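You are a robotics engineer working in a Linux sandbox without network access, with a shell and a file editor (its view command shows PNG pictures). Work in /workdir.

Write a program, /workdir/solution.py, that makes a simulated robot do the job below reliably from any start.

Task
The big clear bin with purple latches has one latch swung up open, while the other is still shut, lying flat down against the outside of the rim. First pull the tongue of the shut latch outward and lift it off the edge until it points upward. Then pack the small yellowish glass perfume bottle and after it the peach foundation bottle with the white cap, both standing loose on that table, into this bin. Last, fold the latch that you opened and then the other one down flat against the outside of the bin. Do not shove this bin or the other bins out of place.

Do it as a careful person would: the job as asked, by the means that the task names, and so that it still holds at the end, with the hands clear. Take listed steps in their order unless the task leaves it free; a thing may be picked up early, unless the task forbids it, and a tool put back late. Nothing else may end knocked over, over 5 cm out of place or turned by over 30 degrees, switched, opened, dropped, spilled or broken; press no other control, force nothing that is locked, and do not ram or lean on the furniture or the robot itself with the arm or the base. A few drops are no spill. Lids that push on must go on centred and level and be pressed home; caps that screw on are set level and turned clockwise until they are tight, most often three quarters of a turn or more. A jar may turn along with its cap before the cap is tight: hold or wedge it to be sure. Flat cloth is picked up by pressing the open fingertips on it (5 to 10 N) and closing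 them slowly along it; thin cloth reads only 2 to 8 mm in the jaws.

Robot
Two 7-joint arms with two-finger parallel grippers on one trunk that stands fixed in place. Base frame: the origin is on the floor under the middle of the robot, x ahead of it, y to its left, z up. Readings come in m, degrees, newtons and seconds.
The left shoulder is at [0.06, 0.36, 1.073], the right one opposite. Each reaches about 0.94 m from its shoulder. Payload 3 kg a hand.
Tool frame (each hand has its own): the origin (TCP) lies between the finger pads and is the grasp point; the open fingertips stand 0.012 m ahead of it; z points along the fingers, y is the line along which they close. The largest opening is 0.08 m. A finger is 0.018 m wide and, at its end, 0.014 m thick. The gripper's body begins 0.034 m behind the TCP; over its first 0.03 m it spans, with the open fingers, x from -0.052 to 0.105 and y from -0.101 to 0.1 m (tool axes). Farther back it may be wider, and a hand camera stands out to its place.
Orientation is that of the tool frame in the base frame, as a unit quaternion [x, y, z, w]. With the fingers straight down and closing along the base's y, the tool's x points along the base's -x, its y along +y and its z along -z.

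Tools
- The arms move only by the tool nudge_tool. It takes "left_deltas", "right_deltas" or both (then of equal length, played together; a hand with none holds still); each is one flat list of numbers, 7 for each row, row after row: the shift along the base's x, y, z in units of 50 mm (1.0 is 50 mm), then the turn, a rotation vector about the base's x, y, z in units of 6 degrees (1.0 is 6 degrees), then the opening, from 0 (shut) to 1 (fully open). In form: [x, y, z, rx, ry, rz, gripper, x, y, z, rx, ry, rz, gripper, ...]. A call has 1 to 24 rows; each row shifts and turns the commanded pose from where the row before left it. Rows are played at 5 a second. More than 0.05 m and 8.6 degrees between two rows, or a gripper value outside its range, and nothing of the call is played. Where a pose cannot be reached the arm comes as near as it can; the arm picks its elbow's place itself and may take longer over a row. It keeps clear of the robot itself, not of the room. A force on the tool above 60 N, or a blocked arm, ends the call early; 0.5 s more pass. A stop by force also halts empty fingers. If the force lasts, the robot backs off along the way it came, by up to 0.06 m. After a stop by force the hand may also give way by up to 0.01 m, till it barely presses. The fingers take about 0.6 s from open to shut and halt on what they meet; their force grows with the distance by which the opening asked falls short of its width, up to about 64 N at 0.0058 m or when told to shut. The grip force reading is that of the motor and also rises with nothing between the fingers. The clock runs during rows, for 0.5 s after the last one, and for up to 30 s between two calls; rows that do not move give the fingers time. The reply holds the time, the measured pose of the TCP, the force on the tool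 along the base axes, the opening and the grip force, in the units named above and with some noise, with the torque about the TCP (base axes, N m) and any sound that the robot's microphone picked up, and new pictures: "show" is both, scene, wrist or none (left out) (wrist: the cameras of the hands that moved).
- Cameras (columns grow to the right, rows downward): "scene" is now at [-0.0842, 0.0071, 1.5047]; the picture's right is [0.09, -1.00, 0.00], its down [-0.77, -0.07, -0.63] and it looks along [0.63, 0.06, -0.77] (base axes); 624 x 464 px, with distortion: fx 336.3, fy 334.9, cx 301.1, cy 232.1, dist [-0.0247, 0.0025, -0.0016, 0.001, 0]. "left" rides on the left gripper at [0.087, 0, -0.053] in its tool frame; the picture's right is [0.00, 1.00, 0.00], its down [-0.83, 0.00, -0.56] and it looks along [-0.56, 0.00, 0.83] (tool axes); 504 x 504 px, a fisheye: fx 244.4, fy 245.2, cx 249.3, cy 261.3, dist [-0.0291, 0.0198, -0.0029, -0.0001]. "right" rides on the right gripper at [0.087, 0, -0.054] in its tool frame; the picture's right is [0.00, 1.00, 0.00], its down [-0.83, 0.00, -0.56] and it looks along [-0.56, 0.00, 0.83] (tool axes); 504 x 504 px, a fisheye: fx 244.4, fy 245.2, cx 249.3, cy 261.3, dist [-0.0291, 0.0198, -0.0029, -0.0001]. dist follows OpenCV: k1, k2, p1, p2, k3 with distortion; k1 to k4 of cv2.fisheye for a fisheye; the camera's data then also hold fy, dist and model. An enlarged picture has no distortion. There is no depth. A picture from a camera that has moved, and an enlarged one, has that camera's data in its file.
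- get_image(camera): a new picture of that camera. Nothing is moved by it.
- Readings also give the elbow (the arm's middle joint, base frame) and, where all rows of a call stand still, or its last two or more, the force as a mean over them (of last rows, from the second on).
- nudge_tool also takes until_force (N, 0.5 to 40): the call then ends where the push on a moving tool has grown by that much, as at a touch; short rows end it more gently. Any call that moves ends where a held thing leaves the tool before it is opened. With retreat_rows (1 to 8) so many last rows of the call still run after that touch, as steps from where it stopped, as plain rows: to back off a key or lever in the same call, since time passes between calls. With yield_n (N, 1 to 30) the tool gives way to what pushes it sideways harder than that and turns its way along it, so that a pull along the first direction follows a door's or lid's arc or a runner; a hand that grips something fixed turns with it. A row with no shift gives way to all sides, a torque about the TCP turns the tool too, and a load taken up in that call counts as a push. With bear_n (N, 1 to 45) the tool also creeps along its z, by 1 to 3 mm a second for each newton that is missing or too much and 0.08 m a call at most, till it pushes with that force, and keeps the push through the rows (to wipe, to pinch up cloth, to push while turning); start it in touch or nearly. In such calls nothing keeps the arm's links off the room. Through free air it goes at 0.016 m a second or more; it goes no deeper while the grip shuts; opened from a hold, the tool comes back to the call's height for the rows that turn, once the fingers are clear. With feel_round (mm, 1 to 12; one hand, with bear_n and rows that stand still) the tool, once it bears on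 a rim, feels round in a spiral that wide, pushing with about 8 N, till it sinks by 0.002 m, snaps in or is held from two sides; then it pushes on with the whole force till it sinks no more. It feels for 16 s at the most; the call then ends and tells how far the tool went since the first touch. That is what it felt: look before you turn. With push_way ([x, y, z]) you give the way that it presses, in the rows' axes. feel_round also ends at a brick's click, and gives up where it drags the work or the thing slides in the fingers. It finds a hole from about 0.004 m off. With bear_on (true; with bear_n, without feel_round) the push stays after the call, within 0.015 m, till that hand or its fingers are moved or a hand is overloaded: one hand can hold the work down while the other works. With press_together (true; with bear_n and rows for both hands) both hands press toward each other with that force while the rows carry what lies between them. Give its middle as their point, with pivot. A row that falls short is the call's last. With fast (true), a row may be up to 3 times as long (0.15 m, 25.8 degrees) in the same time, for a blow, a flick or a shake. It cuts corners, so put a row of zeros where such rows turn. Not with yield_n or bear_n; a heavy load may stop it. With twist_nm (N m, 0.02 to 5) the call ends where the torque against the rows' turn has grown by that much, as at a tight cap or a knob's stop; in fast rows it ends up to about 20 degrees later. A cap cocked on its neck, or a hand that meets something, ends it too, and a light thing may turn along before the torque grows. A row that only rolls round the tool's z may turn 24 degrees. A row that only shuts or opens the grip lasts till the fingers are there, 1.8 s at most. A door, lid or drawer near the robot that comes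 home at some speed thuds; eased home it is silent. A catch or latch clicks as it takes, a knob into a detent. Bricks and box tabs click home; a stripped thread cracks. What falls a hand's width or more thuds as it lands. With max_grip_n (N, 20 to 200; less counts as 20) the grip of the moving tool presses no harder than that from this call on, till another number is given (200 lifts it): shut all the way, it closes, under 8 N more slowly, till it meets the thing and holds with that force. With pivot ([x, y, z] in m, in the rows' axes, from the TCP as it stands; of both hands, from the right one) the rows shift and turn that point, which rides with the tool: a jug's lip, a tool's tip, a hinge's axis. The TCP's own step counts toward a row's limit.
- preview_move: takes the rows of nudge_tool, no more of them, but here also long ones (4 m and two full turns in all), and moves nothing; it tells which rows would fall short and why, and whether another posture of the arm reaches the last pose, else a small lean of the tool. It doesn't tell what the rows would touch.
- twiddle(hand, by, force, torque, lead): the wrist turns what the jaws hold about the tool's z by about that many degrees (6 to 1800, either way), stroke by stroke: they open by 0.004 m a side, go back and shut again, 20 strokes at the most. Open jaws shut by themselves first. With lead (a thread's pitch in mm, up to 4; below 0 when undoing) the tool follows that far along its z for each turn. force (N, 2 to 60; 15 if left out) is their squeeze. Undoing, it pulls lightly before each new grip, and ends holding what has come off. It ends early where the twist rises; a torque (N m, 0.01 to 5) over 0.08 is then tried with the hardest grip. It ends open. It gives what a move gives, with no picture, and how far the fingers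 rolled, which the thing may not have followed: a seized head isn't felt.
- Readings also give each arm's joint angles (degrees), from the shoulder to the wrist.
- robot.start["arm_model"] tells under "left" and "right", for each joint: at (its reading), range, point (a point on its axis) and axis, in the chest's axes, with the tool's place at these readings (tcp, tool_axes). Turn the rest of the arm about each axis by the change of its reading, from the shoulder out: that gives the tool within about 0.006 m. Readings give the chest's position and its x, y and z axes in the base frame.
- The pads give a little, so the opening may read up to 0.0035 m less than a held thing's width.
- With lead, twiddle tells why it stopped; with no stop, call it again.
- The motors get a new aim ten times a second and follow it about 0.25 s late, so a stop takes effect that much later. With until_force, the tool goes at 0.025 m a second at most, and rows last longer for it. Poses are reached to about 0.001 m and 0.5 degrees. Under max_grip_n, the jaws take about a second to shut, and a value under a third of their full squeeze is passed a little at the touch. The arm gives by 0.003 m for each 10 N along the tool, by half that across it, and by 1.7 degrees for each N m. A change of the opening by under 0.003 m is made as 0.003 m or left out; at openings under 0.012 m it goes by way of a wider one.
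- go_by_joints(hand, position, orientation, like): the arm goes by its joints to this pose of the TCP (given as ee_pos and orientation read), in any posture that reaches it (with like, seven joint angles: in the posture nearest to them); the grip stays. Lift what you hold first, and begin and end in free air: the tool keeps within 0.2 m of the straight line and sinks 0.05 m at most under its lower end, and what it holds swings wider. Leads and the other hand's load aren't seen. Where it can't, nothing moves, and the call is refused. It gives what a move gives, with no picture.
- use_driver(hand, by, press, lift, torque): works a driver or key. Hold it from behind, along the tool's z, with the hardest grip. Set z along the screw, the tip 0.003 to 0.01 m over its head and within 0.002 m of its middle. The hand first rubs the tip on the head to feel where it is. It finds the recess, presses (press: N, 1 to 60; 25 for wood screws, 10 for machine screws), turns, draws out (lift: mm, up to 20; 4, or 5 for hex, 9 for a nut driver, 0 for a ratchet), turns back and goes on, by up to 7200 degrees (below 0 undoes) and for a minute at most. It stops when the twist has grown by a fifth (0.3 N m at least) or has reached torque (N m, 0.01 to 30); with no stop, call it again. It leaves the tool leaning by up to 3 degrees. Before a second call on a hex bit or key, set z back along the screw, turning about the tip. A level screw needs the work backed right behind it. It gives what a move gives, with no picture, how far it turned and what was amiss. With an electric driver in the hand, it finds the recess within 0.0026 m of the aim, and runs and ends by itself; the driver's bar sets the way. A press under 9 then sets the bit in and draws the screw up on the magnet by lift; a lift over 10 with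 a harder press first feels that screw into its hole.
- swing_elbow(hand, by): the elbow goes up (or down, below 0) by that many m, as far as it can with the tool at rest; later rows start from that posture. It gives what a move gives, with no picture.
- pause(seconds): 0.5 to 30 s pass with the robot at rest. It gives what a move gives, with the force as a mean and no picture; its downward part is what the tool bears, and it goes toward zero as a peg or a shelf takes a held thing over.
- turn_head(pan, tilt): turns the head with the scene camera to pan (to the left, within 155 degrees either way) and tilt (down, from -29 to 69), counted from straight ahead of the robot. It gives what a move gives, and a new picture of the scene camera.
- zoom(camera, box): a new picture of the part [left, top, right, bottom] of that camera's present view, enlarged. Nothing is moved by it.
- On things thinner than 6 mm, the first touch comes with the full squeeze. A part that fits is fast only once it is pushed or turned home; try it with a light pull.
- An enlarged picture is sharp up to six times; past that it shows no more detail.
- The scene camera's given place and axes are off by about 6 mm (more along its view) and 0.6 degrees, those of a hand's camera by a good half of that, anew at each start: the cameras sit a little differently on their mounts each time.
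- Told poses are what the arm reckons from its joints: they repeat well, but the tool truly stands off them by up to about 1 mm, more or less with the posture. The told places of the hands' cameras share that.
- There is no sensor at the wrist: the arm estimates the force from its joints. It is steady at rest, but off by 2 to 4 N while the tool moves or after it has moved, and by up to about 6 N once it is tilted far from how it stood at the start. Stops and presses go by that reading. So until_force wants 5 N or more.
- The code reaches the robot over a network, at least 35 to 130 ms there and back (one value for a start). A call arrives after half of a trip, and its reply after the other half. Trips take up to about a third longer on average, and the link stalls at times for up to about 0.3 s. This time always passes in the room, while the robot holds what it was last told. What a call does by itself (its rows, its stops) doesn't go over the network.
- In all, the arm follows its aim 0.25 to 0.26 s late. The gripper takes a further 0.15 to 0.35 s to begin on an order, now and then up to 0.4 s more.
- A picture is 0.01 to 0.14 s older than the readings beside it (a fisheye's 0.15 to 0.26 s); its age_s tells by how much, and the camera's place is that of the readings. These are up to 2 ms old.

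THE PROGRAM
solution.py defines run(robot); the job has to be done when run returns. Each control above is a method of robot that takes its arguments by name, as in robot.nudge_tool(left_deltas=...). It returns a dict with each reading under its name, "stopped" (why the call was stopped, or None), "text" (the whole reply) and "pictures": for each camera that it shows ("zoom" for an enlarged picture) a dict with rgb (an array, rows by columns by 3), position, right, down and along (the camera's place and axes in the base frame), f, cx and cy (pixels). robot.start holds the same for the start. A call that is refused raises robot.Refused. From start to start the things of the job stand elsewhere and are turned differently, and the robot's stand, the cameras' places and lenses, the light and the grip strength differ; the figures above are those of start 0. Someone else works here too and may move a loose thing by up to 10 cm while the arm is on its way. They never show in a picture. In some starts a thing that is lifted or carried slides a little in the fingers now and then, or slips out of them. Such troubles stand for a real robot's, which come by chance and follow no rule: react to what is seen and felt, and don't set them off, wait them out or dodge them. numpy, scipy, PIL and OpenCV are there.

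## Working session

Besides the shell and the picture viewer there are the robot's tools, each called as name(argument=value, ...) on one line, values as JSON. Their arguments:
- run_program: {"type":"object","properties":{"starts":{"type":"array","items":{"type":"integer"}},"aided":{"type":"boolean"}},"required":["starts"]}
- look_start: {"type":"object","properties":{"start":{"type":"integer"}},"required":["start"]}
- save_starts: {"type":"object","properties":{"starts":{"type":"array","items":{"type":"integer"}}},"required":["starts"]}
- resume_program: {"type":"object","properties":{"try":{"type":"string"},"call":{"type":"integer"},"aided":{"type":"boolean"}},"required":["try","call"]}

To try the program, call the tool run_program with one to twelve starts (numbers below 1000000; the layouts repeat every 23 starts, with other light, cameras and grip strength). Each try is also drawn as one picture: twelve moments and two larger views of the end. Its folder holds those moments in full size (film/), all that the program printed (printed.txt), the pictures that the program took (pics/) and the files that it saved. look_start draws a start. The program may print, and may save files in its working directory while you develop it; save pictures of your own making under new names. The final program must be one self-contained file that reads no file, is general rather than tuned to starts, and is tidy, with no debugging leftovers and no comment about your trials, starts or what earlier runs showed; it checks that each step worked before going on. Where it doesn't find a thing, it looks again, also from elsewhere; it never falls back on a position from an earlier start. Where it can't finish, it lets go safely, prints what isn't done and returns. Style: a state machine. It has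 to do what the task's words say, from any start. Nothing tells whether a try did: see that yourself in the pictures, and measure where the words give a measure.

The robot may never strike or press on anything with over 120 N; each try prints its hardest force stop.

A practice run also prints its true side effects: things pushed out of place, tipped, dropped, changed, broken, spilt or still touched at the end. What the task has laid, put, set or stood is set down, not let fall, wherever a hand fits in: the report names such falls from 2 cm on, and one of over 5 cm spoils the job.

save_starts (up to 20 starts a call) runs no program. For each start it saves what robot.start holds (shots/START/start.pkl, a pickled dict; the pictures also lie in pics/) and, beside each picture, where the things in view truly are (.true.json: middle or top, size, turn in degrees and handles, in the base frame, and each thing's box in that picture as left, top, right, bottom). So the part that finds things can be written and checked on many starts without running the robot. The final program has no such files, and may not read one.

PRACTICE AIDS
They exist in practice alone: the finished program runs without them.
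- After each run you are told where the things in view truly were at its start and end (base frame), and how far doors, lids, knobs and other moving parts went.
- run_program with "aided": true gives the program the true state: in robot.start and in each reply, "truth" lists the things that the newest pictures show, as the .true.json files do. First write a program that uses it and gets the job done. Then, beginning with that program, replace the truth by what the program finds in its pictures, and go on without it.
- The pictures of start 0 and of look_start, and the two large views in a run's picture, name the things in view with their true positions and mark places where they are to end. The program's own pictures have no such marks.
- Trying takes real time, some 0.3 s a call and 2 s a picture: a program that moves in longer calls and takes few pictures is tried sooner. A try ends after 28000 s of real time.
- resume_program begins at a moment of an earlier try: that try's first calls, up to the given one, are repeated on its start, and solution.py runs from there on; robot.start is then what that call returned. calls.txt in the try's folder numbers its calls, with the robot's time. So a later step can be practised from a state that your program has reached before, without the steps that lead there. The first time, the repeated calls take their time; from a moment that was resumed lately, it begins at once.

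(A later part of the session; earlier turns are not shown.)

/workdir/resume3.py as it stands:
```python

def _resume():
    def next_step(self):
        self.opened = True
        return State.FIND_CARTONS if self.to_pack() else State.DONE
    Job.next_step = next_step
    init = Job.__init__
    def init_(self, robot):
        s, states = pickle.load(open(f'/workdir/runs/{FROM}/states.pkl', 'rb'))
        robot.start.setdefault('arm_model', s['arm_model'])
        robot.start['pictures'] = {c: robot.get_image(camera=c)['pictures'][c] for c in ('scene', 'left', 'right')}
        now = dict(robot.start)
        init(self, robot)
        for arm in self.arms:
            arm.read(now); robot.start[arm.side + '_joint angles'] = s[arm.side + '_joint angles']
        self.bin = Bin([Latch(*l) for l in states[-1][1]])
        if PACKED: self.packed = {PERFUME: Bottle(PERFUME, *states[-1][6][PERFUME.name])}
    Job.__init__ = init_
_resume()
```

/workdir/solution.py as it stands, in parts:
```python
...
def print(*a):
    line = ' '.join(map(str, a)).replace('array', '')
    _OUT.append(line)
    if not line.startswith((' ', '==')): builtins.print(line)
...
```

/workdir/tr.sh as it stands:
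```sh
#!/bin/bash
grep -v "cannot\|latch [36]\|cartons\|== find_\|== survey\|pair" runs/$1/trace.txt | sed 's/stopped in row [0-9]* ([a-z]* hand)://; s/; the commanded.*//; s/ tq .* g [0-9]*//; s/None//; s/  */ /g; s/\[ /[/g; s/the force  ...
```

View /workdir/runs/063_start2320/film.png

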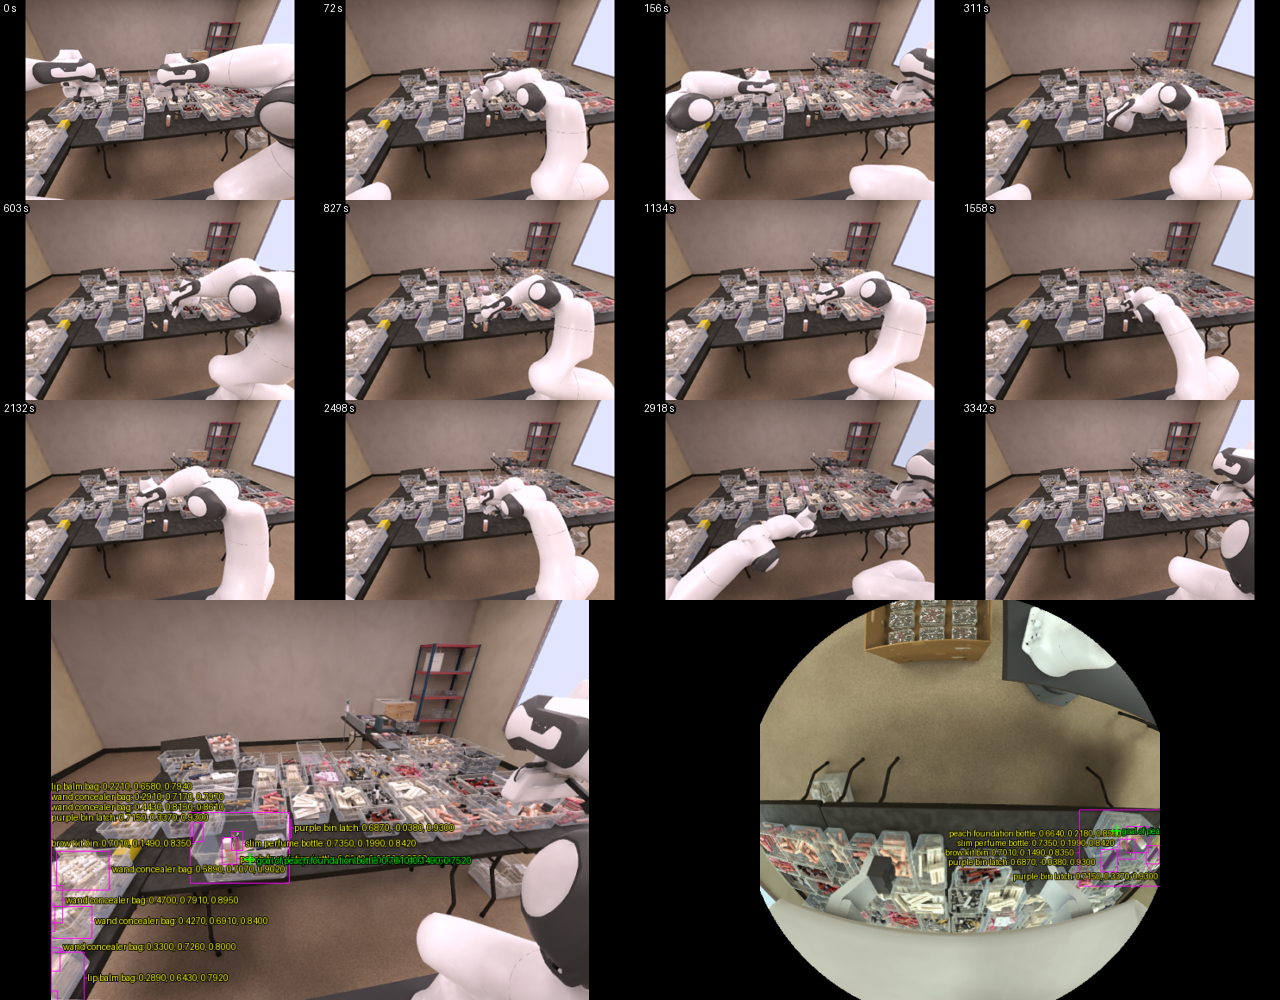

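```bash
cd /workdir && (cat src/*.py dbg.py; echo "FROM='062_start2320'; PACKED=False"; cat resume3.py) > solution.py
```

```text
(no output)
```

resume_program(try="062_start2320", call=249, aided=true)

```text
start 2320: the program ran to its end; ended at 892 s after 342 calls; force stops 0; side effects: none; picture: runs/064_start2320/film.png
truly, at the start (base frame, m): purple bin latch middle [0.685, -0.041, 0.913], turned to 0.0 degrees (shut 0.0, open 180.0); slim perfume bottle middle [0.779, -0.357, 0.79], turned -145.0 degrees; brow kit bin middle [0.7, 0.147, 0.835], turned -4.0 degrees; peach foundation bottle middle [0.708, -0.253, 0.804], turned 55.0 degrees; purple bin latch middle [0.715, 0.334, 0.93], turned to 180.0 degrees (shut 0.0, open 180.0); cream brow kit middle [0.665, 0.214, 0.791], turned 103.0 degrees; mascara bag middle [0.652, 0.233, 0.767], turned 86.0 degrees; cream brow kit middle [0.735, 0.198, 0.791], turned 107.0 degrees; mascara bag middle [0.641, 0.067, 0.803], turned 82.0 degrees; navy brow kit middle [0.724, 0.05, 0.827], turned 104.0 degrees
truly, at the end (base frame, m): purple bin latch middle [0.692, -0.036, 0.93], turned to 180.0 degrees (shut 0.0, open 180.0); slim perfume bottle middle [0.728, 0.203, 0.842], turned 1.0 degrees; brow kit bin middle [0.703, 0.152, 0.835], turned -4.0 degrees; peach foundation bottle middle [0.666, 0.217, 0.856], turned 20.0 degrees; purple bin latch middle [0.715, 0.34, 0.93], turned to 180.0 degrees (shut 0.0, open 180.0); wand concealer bag middle [0.47, 0.791, 0.895], turned -2.0 degrees; wand concealer bag middle [0.427, 0.691, 0.84], turned 163.0 degrees; lip balm bag middle [0.289, 0.643, 0.792], turned 180.0 degrees; wand concealer bag middle [0.443, 0.815, 0.861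], turned 174.0 degrees; wand concealer bag middle [0.291, 0.717, 0.797], turned -89.0 degrees; wand concealer bag middle [0.33, 0.726, 0.8], turned -51.0 degrees; lip balm bag middle [0.221, 0.658, 0.794], turned -51.0 degrees; wand concealer bag middle [0.589, 0.707, 0.902], turned -25.0 degrees
truly, parts that move: purple bin latch turns from 0 (shut) to 180 (open) degrees: 0 at the start, 0 to 0 on the way, 0 at the end; purple bin latch turns from 0 (shut) to 180 (open) degrees: 180 at the start, 180 to 180 on the way, 180 at the end; purple bin latch turns from 0 (shut) to 180 (open) degrees: 0 at the start, 0 to 0 on the way, 0 at the end; purple bin latch turns from 0 (shut) to 180 (open) degrees: 180 at the start, 180 to 180 on the way, 180 at the end; purple bin latch turns from 0 (shut) to 180 (open) degrees: 0.4 at the start, 0.4 to 0.4 on the way, 0.4 at the end; purple bin latch turns from 0 (shut) to 180 (open) degrees: 180 at the start, 180 to 180 on the way, 180 at the end; purple bin latch turns from 0 (shut) to 180 (open) degrees: 22.6 at the start, 22.6 to 123.7 on the way, 123.7 at the end; purple bin latch turns from 0 (shut) to 180 (open) degrees: 180 at the start, 180 to 180 on the way, 180 at the end
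Done.
```

```bash
cd /workdir && bash tr.sh 064_start2320 | grep -v True
```

```text
 find perf 3 (0, ([0.71 , -0.125, 0.764])) 0.68 [([4., 2., 2.])]
 find foun 3 (1, ([0.709, -0.252, 0.804])) 0.73 [([1., 1., 0.])]
== pick t=444
 find perf 3 (0, ([0.705, -0.127, 0.764])) 0.68 [([-1., 0., 2.])]
 find foun 3 (1, ([0.707, -0.252, 0.804])) 0.73 [([-1., 1., 0.])]
 find foun 1 (1, ([0.706, -0.252, 0.804])) 0.68 [([-2., 1., 0.])]
== set_aside t=485
 right False [0.751 -0.29 0.846] to [0.75 -0.29 0.825] lean 0 w 33.4 [2.1 0.3 -0.6] touch
 right False [0.751 -0.29 0.845] to [0.75 -0.29 0.825] lean 0 w 33.4 [2.1 0.6 0.1] touch
== pick t=499
 find perf 3 (0, ([0.704, -0.127, 0.764])) 0.67 [([-2., -0., 2.])]
== rake t=510
 find perf 3 (0, ([0.731, -0.184, 0.764])) 0.74 [([-2., -1., 2.])]
== pick t=550
 find perf 3 (0, ([0.732, -0.182, 0.764])) 0.74 [([-1., 1., 2.])]
 find perf 1 (0, ([0.735, -0.181, 0.764])) 0.67 [([2., 2., 2.])]
== set_aside t=587
 right False [0.675 -0.168 0.767] to [0.67 -0.17 0.746] lean 19 w 35.5 [1.4 -1.2 -0.8] touch
 right False [0.675 -0.167 0.767] to [0.67 -0.17 0.746] lean 19 w 35.5 [2.4 0.4 1.9] touch
== pick t=609
 find perf 3 (0, ([0.638, -0.169, 0.764])) 0.74 [([-3., -1., 2.])]
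 elbow [0.1049, -0.1912, 1.3491] [-0.1281, -0.4309, 1.3302] [7.1, -49.3, -35.1, 129.4, -26.0, 93.7, -19.2] 
 find perf 1 (0, ([0.637, -0.168, 0.764])) 0.66 [([-4., 0., 2.])]
== set_aside t=655
 right False [0.671 -0.11 0.823] to [0.67 -0.11 0.79] lean 45 w 33.4 [1.9 0.5 -0.2] touch
 right False [0.671 -0.11 0.823] to [0.67 -0.11 0.79] lean 45 w 33.4 [1.9 -0.6 0.6] touch
== pick t=674
 find perf 3 (1, ([0.674, -0.106, 0.79 ])) 0.81 [([0., -0., 0.])]
 find perf 1 (1, ([0.675, -0.105, 0.79 ])) 0.65 [([1., 1., 0.])]
== stow t=712
 left False [0.732 0.199 0.87 ] to [0.732 0.2 0.845] lean 0 w 34.0 [0.4 -1. -0.4] touch
 left False [0.733 0.199 0.869] to [0.732 0.2 0.845] lean 0 w 34.0 [0.4 -0.4 1.3] touch
== check_packed t=737
 find perf 3 (1, ([0.726, 0.202, 0.845])) 0.52 [([-2., -1., 3.])]
 find perf 3 (0, ([0.763, 0.2 , 0.769])) 0.21 [([35., -3., -73.])]
 find perf 3 (1, ([0.737, 0.198, 0.825])) 0.37 [([9., -5., -17.])]
 find perf 3 (1, ([0.716, 0.207, 0.865])) 0.27 [([-12., 4., 23.])]
 find foun 3 (1, ([0.75 , -0.291, 0.804])) 0.77 [([0., -1., 0.])]
== pick t=770
 find foun 3 (1, ([0.75 , -0.29 , 0.804])) 0.77 [([-0., 0., 0.])]
 find foun 1 (1, ([0.749, -0.29 , 0.804])) 0.72 [([-1., 0., 0.])]
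== set_aside t=800
 right False [0.671 -0.109 0.846] to [0.67 -0.11 0.825] lean 0 w 35.7 [0.8 0.3 -0.2] touch
 right False [0.671 -0.109 0.846] to [0.67 -0.11 0.825] lean 0 w 35.7 [2.5 -0.7 0.7] touch
== pick t=816
 find foun 3 (1, ([0.671, -0.109, 0.804])) 0.80 [([0., -0., 0.])]
 find foun 1 (1, ([0.672, -0.111, 0.804])) 0.78 [([1., -2., 0.])]
== stow t=852
 left False [0.665 0.217 0.899] to [0.665 0.217 0.88 ] lean 0 w 35.5 [2.1 -2.1 -1.1] touch
 left False [0.665 0.217 0.898] to [0.665 0.217 0.88 ] lean 0 w 35.5 [2.5 -1.2 -1.6] touch
== check_packed t=876
 find foun 3 (1, ([0.664, 0.216, 0.859])) 0.45 [([-2., -1., 3.])]
 find foun 3 (1, ([0.704, 0.176, 0.809])) 0.08 [([38., -41., -47.])]
 find foun 3 (1, ([0.668, 0.215, 0.839])) 0.29 [([2., -2., -17.])]
 find foun 3 (1, ([0.667, 0.214, 0.879])) 0.20 [([1., -3., 23.])]
Done.
```

```bash
cd /workdir && rm -rf src_v9 && cp -r src src_v9 && (cat src/*.py dbg.py drop.py; echo "PUSH = lambda k: False") > solution.py
```

```text
(no output)
```

run_program(starts=[4600,4603,4608,4609,4611,4618], aided=true)

```text
start 4600: the program ran to its end; ended at 774 s after 532 calls; force stops 0; side effects: none; picture: runs/065_start4600/film.png
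truly, at the start (base frame, m): purple bin latch middle [0.701, -0.127, 0.904], turned to 0.0 degrees (shut 0.0, open 180.0); slim perfume bottle middle [0.707, -0.337, 0.781], turned 60.0 degrees; brow kit bin middle [0.706, 0.06, 0.826], turned -1.0 degrees; peach foundation bottle middle [0.605, -0.243, 0.795], turned 77.0 degrees; purple bin latch middle [0.711, 0.248, 0.921], turned to 180.0 degrees (shut 0.0, open 180.0); brick lipstick middle [0.755, -0.548, 0.81], turned 79.0 degrees; brick lipstick middle [0.781, -0.557, 0.826], turned 14.0 degrees; brick lipstick middle [0.761, -0.532, 0.777], turned -13.0 degrees; brick lipstick middle [0.81, -0.546, 0.804], turned 14.0 degrees
truly, at the end (base frame, m): purple bin latch middle [0.702, -0.123, 0.904], turned to 0.0 degrees (shut 0.0, open 180.0); slim perfume bottle middle [0.735, 0.111, 0.833], turned 140.0 degrees; brow kit bin middle [0.705, 0.065, 0.826], turned -1.0 degrees; peach foundation bottle middle [0.666, 0.129, 0.847], turned 88.0 degrees; purple bin latch middle [0.709, 0.253, 0.921], turned to 180.0 degrees (shut 0.0, open 180.0); wand concealer bag middle [0.292, 0.727, 0.832], turned 7.0 degrees; wand concealer bag middle [0.535, 0.742, 0.886], turned -7.0 degrees; wand concealer bag middle [0.483, 0.646, 0.831], turned 157.0 degrees; lip balm bag middle [0.275, 0.632, 0.785], turned -55.0 degrees; lip balm bag middle [0.341, 0.611, 0.783], turned 175.0 degrees; wand concealer bag middle [0.35, 0.684, 0.788], turned -94.0 degrees; wand concealer bag middle [0.39, 0.689, 0.791], turned -55.0 degrees; bagged bin middle [0.273, 0.692, 0.793], turned -6.0 degrees
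truly, parts that move: purple bin latch turns from 0 (shut) to 180 (open) degrees: 0 at the start, 0 to 0 on the way, 0 at the end; purple bin latch turns from 0 (shut) to 180 (open) degrees: 180 at the start, 180 to 180 on the way, 180 at the end; purple bin latch turns from 0 (shut) to 180 (open) degrees: 0 at the start, 0 to 0 on the way, 0 at the end; purple bin latch turns from 0 (shut) to 180 (open) degrees: 180 at the start, 180 to 180 on the way, 180 at the end
STOW: the perfume bottle is not in the fingers
STOW: the foundation bottle is not in the fingers
Done.

start 4603: the program ran to its end; ended at 771 s after 500 calls; force stops 0; side effects: none; picture: runs/065_start4603/film.png
truly, at the start (base frame, m): purple bin latch middle [0.719, 0.103, 0.901], turned to 0.0 degrees (shut 0.0, open 180.0); slim perfume bottle middle [0.655, -0.178, 0.778], turned -2.0 degrees; brow kit bin middle [0.719, 0.291, 0.823], turned 0.0 degrees; peach foundation bottle middle [0.648, -0.33, 0.792], turned -46.0 degrees; purple bin latch middle [0.72, 0.479, 0.918], turned to 180.0 degrees (shut 0.0, open 180.0)
truly, at the end (base frame, m): purple bin latch middle [0.719, 0.103, 0.901], turned to 0.0 degrees (shut 0.0, open 180.0); slim perfume bottle middle [0.745, 0.344, 0.83], turned 28.0 degrees; brow kit bin middle [0.719, 0.291, 0.823], turned 0.0 degrees; peach foundation bottle middle [0.676, 0.357, 0.844], turned 103.0 degrees; purple bin latch middle [0.72, 0.479, 0.918], turned to 180.0 degrees (shut 0.0, open 180.0); wand concealer bag middle [0.378, 0.762, 0.827], turned 163.0 degrees; wand concealer bag middle [0.421, 0.863, 0.883], turned -2.0 degrees; wand concealer bag middle [0.54, 0.78, 0.89], turned -24.0 degrees
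truly, parts that move: purple bin latch turns from 0 (shut) to 180 (open) degrees: 0 at the start, 0 to 0 on the way, 0 at the end; purple bin latch turns from 0 (shut) to 180 (open) degrees: 180 at the start, 180 to 180 on the way, 180 at the end
STOW: the perfume bottle is not in the fingers
STOW: the foundation bottle is not in the fingers
Done.

start 4608: the program ran to its end; ended at 661 s after 476 calls; force stops 0; side effects: none; picture: runs/065_start4608/film.png
truly, at the start (base frame, m): purple bin latch middle [0.708, 0.112, 0.906], turned to 0.0 degrees (shut 0.0, open 180.0); slim perfume bottle middle [0.602, -0.368, 0.783], turned 113.0 degrees; brow kit bin middle [0.652, 0.292, 0.828], turned 17.0 degrees; peach foundation bottle middle [0.74, -0.066, 0.797], turned 122.0 degrees; purple bin latch middle [0.597, 0.471, 0.923], turned to 180.0 degrees (shut 0.0, open 180.0); cream brow kit middle [0.595, 0.342, 0.784], turned 125.0 degrees; cream brow kit middle [0.666, 0.352, 0.784], turned 128.0 degrees; mascara bag middle [0.576, 0.355, 0.76], turned 108.0 degrees
truly, at the end (base frame, m): purple bin latch middle [0.708, 0.112, 0.906], turned to 0.0 degrees (shut 0.0, open 180.0); slim perfume bottle middle [0.662, 0.35, 0.835], turned 141.0 degrees; brow kit bin middle [0.652, 0.292, 0.828], turned 17.0 degrees; peach foundation bottle middle [0.597, 0.338, 0.849], turned 55.0 degrees; purple bin latch middle [0.597, 0.471, 0.923], turned to 180.0 degrees (shut 0.0, open 180.0); wand concealer bag middle [0.487, 0.764, 0.895], turned -20.0 degrees; wand concealer bag middle [0.362, 0.838, 0.888], turned 2.0 degrees; wand concealer bag middle [0.327, 0.734, 0.832], turned 167.0 degrees; wand concealer bag middle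 [0.451, 0.742, 0.839], turned 3.0 degrees; wand concealer bag middle [0.333, 0.859, 0.854], turned 179.0 degrees
truly, parts that move: purple bin latch turns from 0 (shut) to 180 (open) degrees: 0 at the start, 0 to 0 on the way, 0 at the end; purple bin latch turns from 0 (shut) to 180 (open) degrees: 180 at the start, 180 to 180 on the way, 180 at the end
SET_ASIDE: the perfume bottle is not in the fingers
STOW: the perfume bottle is not in the fingers
STOW: the foundation bottle is not in the fingers
Done.

start 4609: the program ran to its end; ended at 776 s after 522 calls; force stops 0; side effects: none; picture: runs/065_start4609/film.png
truly, at the start (base frame, m): purple bin latch middle [0.681, 0.113, 0.918], turned to 0.0 degrees (shut 0.0, open 180.0); slim perfume bottle middle [0.733, -0.344, 0.795], turned 109.0 degrees; brow kit bin middle [0.694, 0.3, 0.84], turned -4.0 degrees; peach foundation bottle middle [0.669, -0.121, 0.809], turned -54.0 degrees; purple bin latch middle [0.708, 0.488, 0.935], turned to 180.0 degrees (shut 0.0, open 180.0)
truly, at the end (base frame, m): purple bin latch middle [0.681, 0.113, 0.918], turned to 0.0 degrees (shut 0.0, open 180.0); slim perfume bottle middle [0.727, 0.352, 0.847], turned 114.0 degrees; brow kit bin middle [0.694, 0.3, 0.84], turned -4.0 degrees; peach foundation bottle middle [0.653, 0.367, 0.861], turned 10.0 degrees; purple bin latch middle [0.708, 0.488, 0.935], turned to 180.0 degrees (shut 0.0, open 180.0); wand concealer bag middle [0.192, 0.823, 0.919], turned 7.0 degrees; wand concealer bag middle [0.187, 0.821, 0.883], turned 98.0 degrees; wand concealer bag middle [0.444, 0.737, 0.845], turned 157.0 degrees; wand concealer bag middle [0.254, 0.82, 0.846], turned 6.0 degrees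; wand concealer bag middle [0.497, 0.832, 0.9], turned -8.0 degrees; lip balm bag middle [0.301, 0.703, 0.797], turned 174.0 degrees; lip balm bag middle [0.235, 0.725, 0.799], turned -56.0 degrees; wand concealer bag middle [0.311, 0.776, 0.802], turned -95.0 degrees
truly, parts that move: purple bin latch turns from 0 (shut) to 180 (open) degrees: 0 at the start, 0 to 0 on the way, 0 at the end; purple bin latch turns from 0 (shut) to 180 (open) degrees: 180 at the start, 180 to 180 on the way, 180 at the end
STOW: the perfume bottle is not in the fingers
STOW: the foundation bottle is not in the fingers
SET_ASIDE: the foundation bottle is not in the fingers
Done.

start 4611: the program ran to its end; ended at 696 s after 468 calls; force stops 0; side effects: none; picture: runs/065_start4611/film.png
truly, at the start (base frame, m): purple bin latch middle [0.712, 0.031, 0.91], turned to 0.0 degrees (shut 0.0, open 180.0); slim perfume bottle middle [0.631, -0.377, 0.786], turned -175.0 degrees; brow kit bin middle [0.725, 0.218, 0.831], turned -4.0 degrees; peach foundation bottle middle [0.764, -0.116, 0.8], turned -82.0 degrees; purple bin latch middle [0.737, 0.406, 0.927], turned to 180.0 degrees (shut 0.0, open 180.0); cream brow kit middle [0.689, 0.285, 0.787], turned 104.0 degrees; mascara bag middle [0.676, 0.304, 0.763], turned 87.0 degrees; mascara bag middle [0.666, 0.138, 0.799], turned 83.0 degrees
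truly, at the end (base frame, m): purple bin latch middle [0.712, 0.031, 0.91], turned to 0.0 degrees (shut 0.0, open 180.0); slim perfume bottle middle [0.757, 0.271, 0.838], turned -14.0 degrees; brow kit bin middle [0.725, 0.218, 0.831], turned -4.0 degrees; peach foundation bottle middle [0.686, 0.284, 0.852], turned 38.0 degrees; purple bin latch middle [0.737, 0.406, 0.927], turned to 180.0 degrees (shut 0.0, open 180.0); wand concealer bag middle [0.414, 0.71, 0.836], turned 159.0 degrees; wand concealer bag middle [0.463, 0.808, 0.892], turned -5.0 degrees; wand concealer bag middle [0.577, 0.718, 0.899], turned -28.0 degrees; lip balm bag middle [0.273, 0.67, 0.789], turned 177.0 degrees; wand concealer bag middle [0.437, 0.833, 0.858], turned 171.0 degrees; wand concealer bag middle [0.32, 0.75, 0.796], turned -53.0 degrees; wand concealer bag middle [0.28, 0.744, 0.793], turned -92.0 degrees
truly, parts that move: purple bin latch turns from 0 (shut) to 180 (open) degrees: 0 at the start, 0 to 0 on the way, 0 at the end; purple bin latch turns from 0 (shut) to 180 (open) degrees: 180 at the start, 180 to 180 on the way, 180 at the end
STOW: the perfume bottle is not in the fingers
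STOW: the foundation bottle is not in the fingers
Done.

start 4618: the program ran to its end; ended at 698 s after 470 calls; force stops 0; side effects: none; picture: runs/065_start4618/film.png
truly, at the start (base frame, m): purple bin latch middle [0.722, 0.105, 0.914], turned to 0.0 degrees (shut 0.0, open 180.0); slim perfume bottle middle [0.837, -0.3, 0.791], turned -16.0 degrees; brow kit bin middle [0.717, 0.293, 0.836], turned 2.0 degrees; peach foundation bottle middle [0.671, -0.248, 0.805], turned 68.0 degrees; purple bin latch middle [0.713, 0.481, 0.931], turned to 180.0 degrees (shut 0.0, open 180.0); cream brow kit middle [0.676, 0.356, 0.792], turned 109.0 degrees; mascara bag middle [0.667, 0.207, 0.804], turned 88.0 degrees; navy brow kit middle [0.752, 0.199, 0.828], turned 109.0 degrees; cream brow kit middle [0.747, 0.347, 0.792], turned 113.0 degrees; mascara bag middle [0.661, 0.374, 0.768], turned 92.0 degrees
truly, at the end (base frame, m): purple bin latch middle [0.722, 0.105, 0.914], turned to 0.0 degrees (shut 0.0, open 180.0); slim perfume bottle middle [0.75, 0.343, 0.843], turned 153.0 degrees; brow kit bin middle [0.717, 0.293, 0.836], turned 2.0 degrees; peach foundation bottle middle [0.675, 0.357, 0.857], turned -124.0 degrees; purple bin latch middle [0.713, 0.481, 0.931], turned to 180.0 degrees (shut 0.0, open 180.0); wand concealer bag middle [0.102, 0.804, 0.915], turned 15.0 degrees; wand concealer bag middle [0.363, 0.754, 0.84], turned 165.0 degrees; wand concealer bag middle [0.402, 0.855, 0.896], turned 0.0 degrees; wand concealer bag middle [0.523, 0.776, 0.903], turned -23.0 degrees; wand concealer bag middle [0.097, 0.801, 0.879], turned 106.0 degrees; wand concealer bag middle [0.487, 0.755, 0.847], turned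 1.0 degrees; lip balm bag middle [0.226, 0.701, 0.793], turned -178.0 degrees; wand concealer bag middle [0.163, 0.81, 0.842], turned 14.0 degrees
truly, parts that move: purple bin latch turns from 0 (shut) to 180 (open) degrees: 0 at the start, 0 to 0 on the way, 0 at the end; purple bin latch turns from 0 (shut) to 180 (open) degrees: 180 at the start, 180 to 180 on the way, 180 at the end
STOW: the perfume bottle is not in the fingers
STOW: the foundation bottle is not in the fingers
Done.
```

```bash
cd /workdir && cat src/*.py > solution.py && python3 lint.py && cp solution.py solution_clean_v9.py && grep -n -i "truth\|pickle\|open(\|trial\b.*start\|start [0-9]\|debug" solution.py; python3 -c "
import random; random.seed(91)
print([random.randrange(5000,43000)*23+l for l in (0,1,3,4,6,7,8,9,11,18,20,random.randrange(23))])"; cat src/c_latch.py
```

```text
1784 lines
[374808, 358203, 721306, 806821, 778395, 816576, 805468, 500213, 482298, 398217, 673575, 854245]


# ---------------------------------------------------------------- finding the latches

@dataclass
class Latch:
    hinge: np.ndarray    # middle of the hinge
    out: np.ndarray      # level, away from the bin
    angle: float         # 0: shut, hanging down; 180: open, pointing up

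    @property
    def ahead(self):
        """Along the hinge, away from the robot."""
        along = np.cross(self.out, UP)
        return along if along @ self.hinge > 0 else -along

    def nearer(self, by):
        """The latch, taken at a point of its hinge that is nearer to the robot."""
        return replace(self, hinge=self.hinge - by * self.ahead)

    def at(self, out, up):
        return self.hinge + out * self.out + up * UP

    def tongue(self, radius, angle=None):
        angle = np.radians(self.angle if angle is None else angle)
        return self.at(radius * np.sin(angle), -radius * np.cos(angle))

    def hand(self, dip):
        """Tool axes that point at the bin, `dip` degrees under the level, the camera along the hinge."""
        z = -np.cos(np.radians(dip)) * self.out - np.sin(np.radians(dip)) * UP
        return np.column_stack([-self.ahead, np.cross(z, -self.ahead), z])

    def view(self, dip, swing):
        """A pose that shows the latch; `swing` turns the camera to the outside of the bin."""
        axes = turn(np.cross(-self.ahead, self.out), swing) @ self.hand(dip)
        return self.hinge - 0.075 * axes[:, 2] + 0.06 * np.cos(np.radians(dip)) * UP, axes

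    def finger_at(self, out, up, dip, opening=MAX_OPENING):
        """The pose that puts the end of the outer finger's pad so many mm from the hinge."""
        axes = self.hand(dip)
        inward = axes[:, 1] * np.sign(axes[:, 1] @ (UP - self.out))
        return self.at(out * MM, up * MM) + inward * opening / 2 - FINGERTIP * axes[:, 2], axes

    def readings(self):
        """The latch, and the same outline read end for end if a latch can stand so."""
        other = Latch(self.tongue(TONGUE_LENGTH - BARREL_RADIUS), self.out, (self.angle + 270) % 360 - 90)
        return [self, other] if abs(other.angle - 90) < 110 else [self]

    def hull(self):
        a = np.linspace(0, 2 * np.pi, 12, endpoint=False)[:, None]
        ring = np.cos(a) * self.out + np.sin(a) * UP
        section = np.vstack([self.hinge + BARREL_RADIUS * ring,
                             self.tongue(TONGUE_LENGTH - TONGUE_RADIUS) + TONGUE_RADIUS * ring])
        side = LATCH_HALF_WIDTH * np.cross(self.out, UP)
        return np.vstack([section - side, section + side])


def purple_layer(picture):
    """How purple each pixel is, against the picture's overall colour cast."""
    tints, cast = picture.tints(), np.log(picture.cast())
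    red, blue = tints[..., 0] - cast[0], tints[..., 1] - cast[2]
    return np.minimum(red, blue) - 0.5 * np.maximum(red - 2 * blue, 0)


def find_latch_pair(pictures):
    """Two purple things a bin's length apart as rough latches, the left one first; or an empty list."""
    eyes, rays, weights, owners = [], [], [], []
    for index, picture in enumerate(pictures):
        purple = purple_layer(picture)
        parts = [(np.sum(purple[part] - 0.1), part) for part in blobs(purple > 0.13, 10)]
        for strength, part in sorted(parts, key=lambda item: -item[0])[:8]:
            ray = picture.rays(centroid(part))[0]
            if ray[2] < -0.2:
                eyes.append(picture.eye)
                rays.append(ray)
                weights.append(min(1.0, np.sqrt(strength / 15)))
                owners.append(index)
    if len(rays) < 3:
        return []
    eyes, rays, weights, owners = map(np.array, (eyes, rays, weights, owners))
    best, pair = 1.5, []
    for z in np.arange(0.75, 1.1, 0.004):
        points = eyes + rays * ((z - eyes[:, 2]) / rays[:, 2])[:, None]
        apart = np.linalg.norm(points[:, None] - points[None], axis=2)
        votes = weights * np.exp(-(apart / 0.025) ** 2)
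        middles = votes @ points / votes.sum(1)[:, None]
        support = sum(votes[:, owners == index].max(1) for index in set(owners))
        support = support * (np.linalg.norm(level(middles), axis=1) < 1.2)
        span = np.linalg.norm(middles[:, None] - middles[None], axis=2)
        score = 2 * np.sqrt(np.outer(support, support)) * np.exp(-((span - HINGE_SPAN) / 0.03) ** 2)
        i, j = np.unravel_index(np.argmax(score), score.shape)
        if score[i, j] > best:
            best, pair = score[i, j], sorted(middles[[i, j]], key=lambda point: -point[1])
    return [Latch(point, unit(level(point - opposite)), 0.0) for point, opposite in zip(pair, pair[::-1])]


def latch_outline(picture, near, least_purple):
    """Camera-frame rays around the largest purple patch that lies toward a point, or None."""
    purple = purple_layer(picture)
    patches = cv2.morphologyEx((purple > least_purple).astype(np.uint8), cv2.MORPH_OPEN, np.ones((3, 3)))
    parts = blobs(cv2.morphologyEx(patches, cv2.MORPH_CLOSE, np.ones((7, 7))), 150)
    parts = [part for part in parts if np.percentile(purple[part], 90) > 0.2
             and np.linalg.norm(np.cross(picture.rays(centroid(part))[0], near - picture.eye)) < 0.08]
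    if not parts:
        return None
    part = max(parts, key=lambda p: purple[p].sum())
    red, green, blue = cv2.split(cv2.GaussianBlur(picture.rgb, (0, 0), 0.8) / picture.cast())
    chroma = (red + blue) / 2 - green
    chroma *= cv2.dilate(part.astype(np.uint8), np.ones((3, 3))) / np.median(chroma[part])
    fine = cv2.resize(chroma, None, fx=3, fy=3) > 0.5
    fine = cv2.morphologyEx(fine.astype(np.uint8), cv2.MORPH_OPEN, np.ones((5, 5)))
    if not fine.any():
        return None
    return picture.local_rays((cv2.convexHull(cv2.findNonZero(fine)) - 1) / 3)


def fit_latch(sightings, guess, height_doubt, mount, calibrate):
    """Fit the latch's hull to its outlines in some pictures; with `calibrate` the camera's mount too.

    Outline and hull are compared by how far they extend in each of many directions.
    Returns the latch, the mount and each picture's typical misfit in pixels.
    """
    a = np.linspace(0, 2 * np.pi, 24, endpoint=False)
    views = []
    for picture, rays in sightings:
        along = unit(rays.mean(0))
        first = np.linalg.svd(rays - rays @ along[:, None] * along)[2][0]
        fan = np.outer(first, np.cos(a)) + np.outer(np.cross(along, first), np.sin(a))
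        views.append((picture, along, fan, (rays @ fan / (rays @ along)[:, None]).max(0)))

    def unpack(x):
        latch = Latch(guess.hinge + x[:3] * MM, heading(bearing(guess.out) + x[3]), x[4])
        return latch, np.concatenate([x[6:9] * MM, np.radians(x[9:12])]) if calibrate else mount

    def misfit(x):
        latch, trial = unpack(x)
        hull, errors = latch.hull(), []
        for picture, along, fan, extent in views:
            eye, axes = picture.pose(trial)
            rays = (hull - eye) @ axes
            errors.append(((rays @ fan / (rays @ along)[:, None]).max(0) - extent) * picture.focal[0] + x[5])
        return np.array(errors)

    def cost(x):
        return np.concatenate([*misfit(x), x[:3] / 100, [x[3] / 20, x[5]], x[6:9] / 2, x[9:12] / 0.2])

    extra = np.concatenate([mount[:3] / MM, np.degrees(mount[3:])]) if calibrate else []
    fits = [least_squares(cost, np.concatenate([[0, 0, 0, 0, angle, 0], extra]), loss='soft_l1', max_nfev=40)
            for angle in (0.0, 90.0, 180.0)]
    x = min(fits, key=lambda fit: (abs(fit.x[2]) * MM > height_doubt, fit.cost)).x
    return *unpack(x), np.abs(misfit(x)).mean(1)


def measure_latch(pictures, guess, height_doubt, mount, calibrate):
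    """The latch and the camera's mount, from those pictures that agree on them.

    Glare pales the latch and pink things lie behind it, so more than one limit of purple is tried.
    """
    for least_purple in (0.12, 0.06, 0.18):
        sightings = [(picture, latch_outline(picture, guess.hinge, least_purple)) for picture in pictures]
        sightings = [(picture, rays) for picture, rays in sightings if rays is not None]
        while len(sightings) >= (4 if calibrate else 2):
            latch, fitted, misfits = fit_latch(sightings, guess, height_doubt, mount, calibrate)
            if misfits.max() < 1.3 and abs(latch.hinge[2] - guess.hinge[2]) < height_doubt:
                return latch, fitted
            sightings.pop(int(np.argmax(misfits)))
    raise Trouble('the latch is not seen clearly')
```

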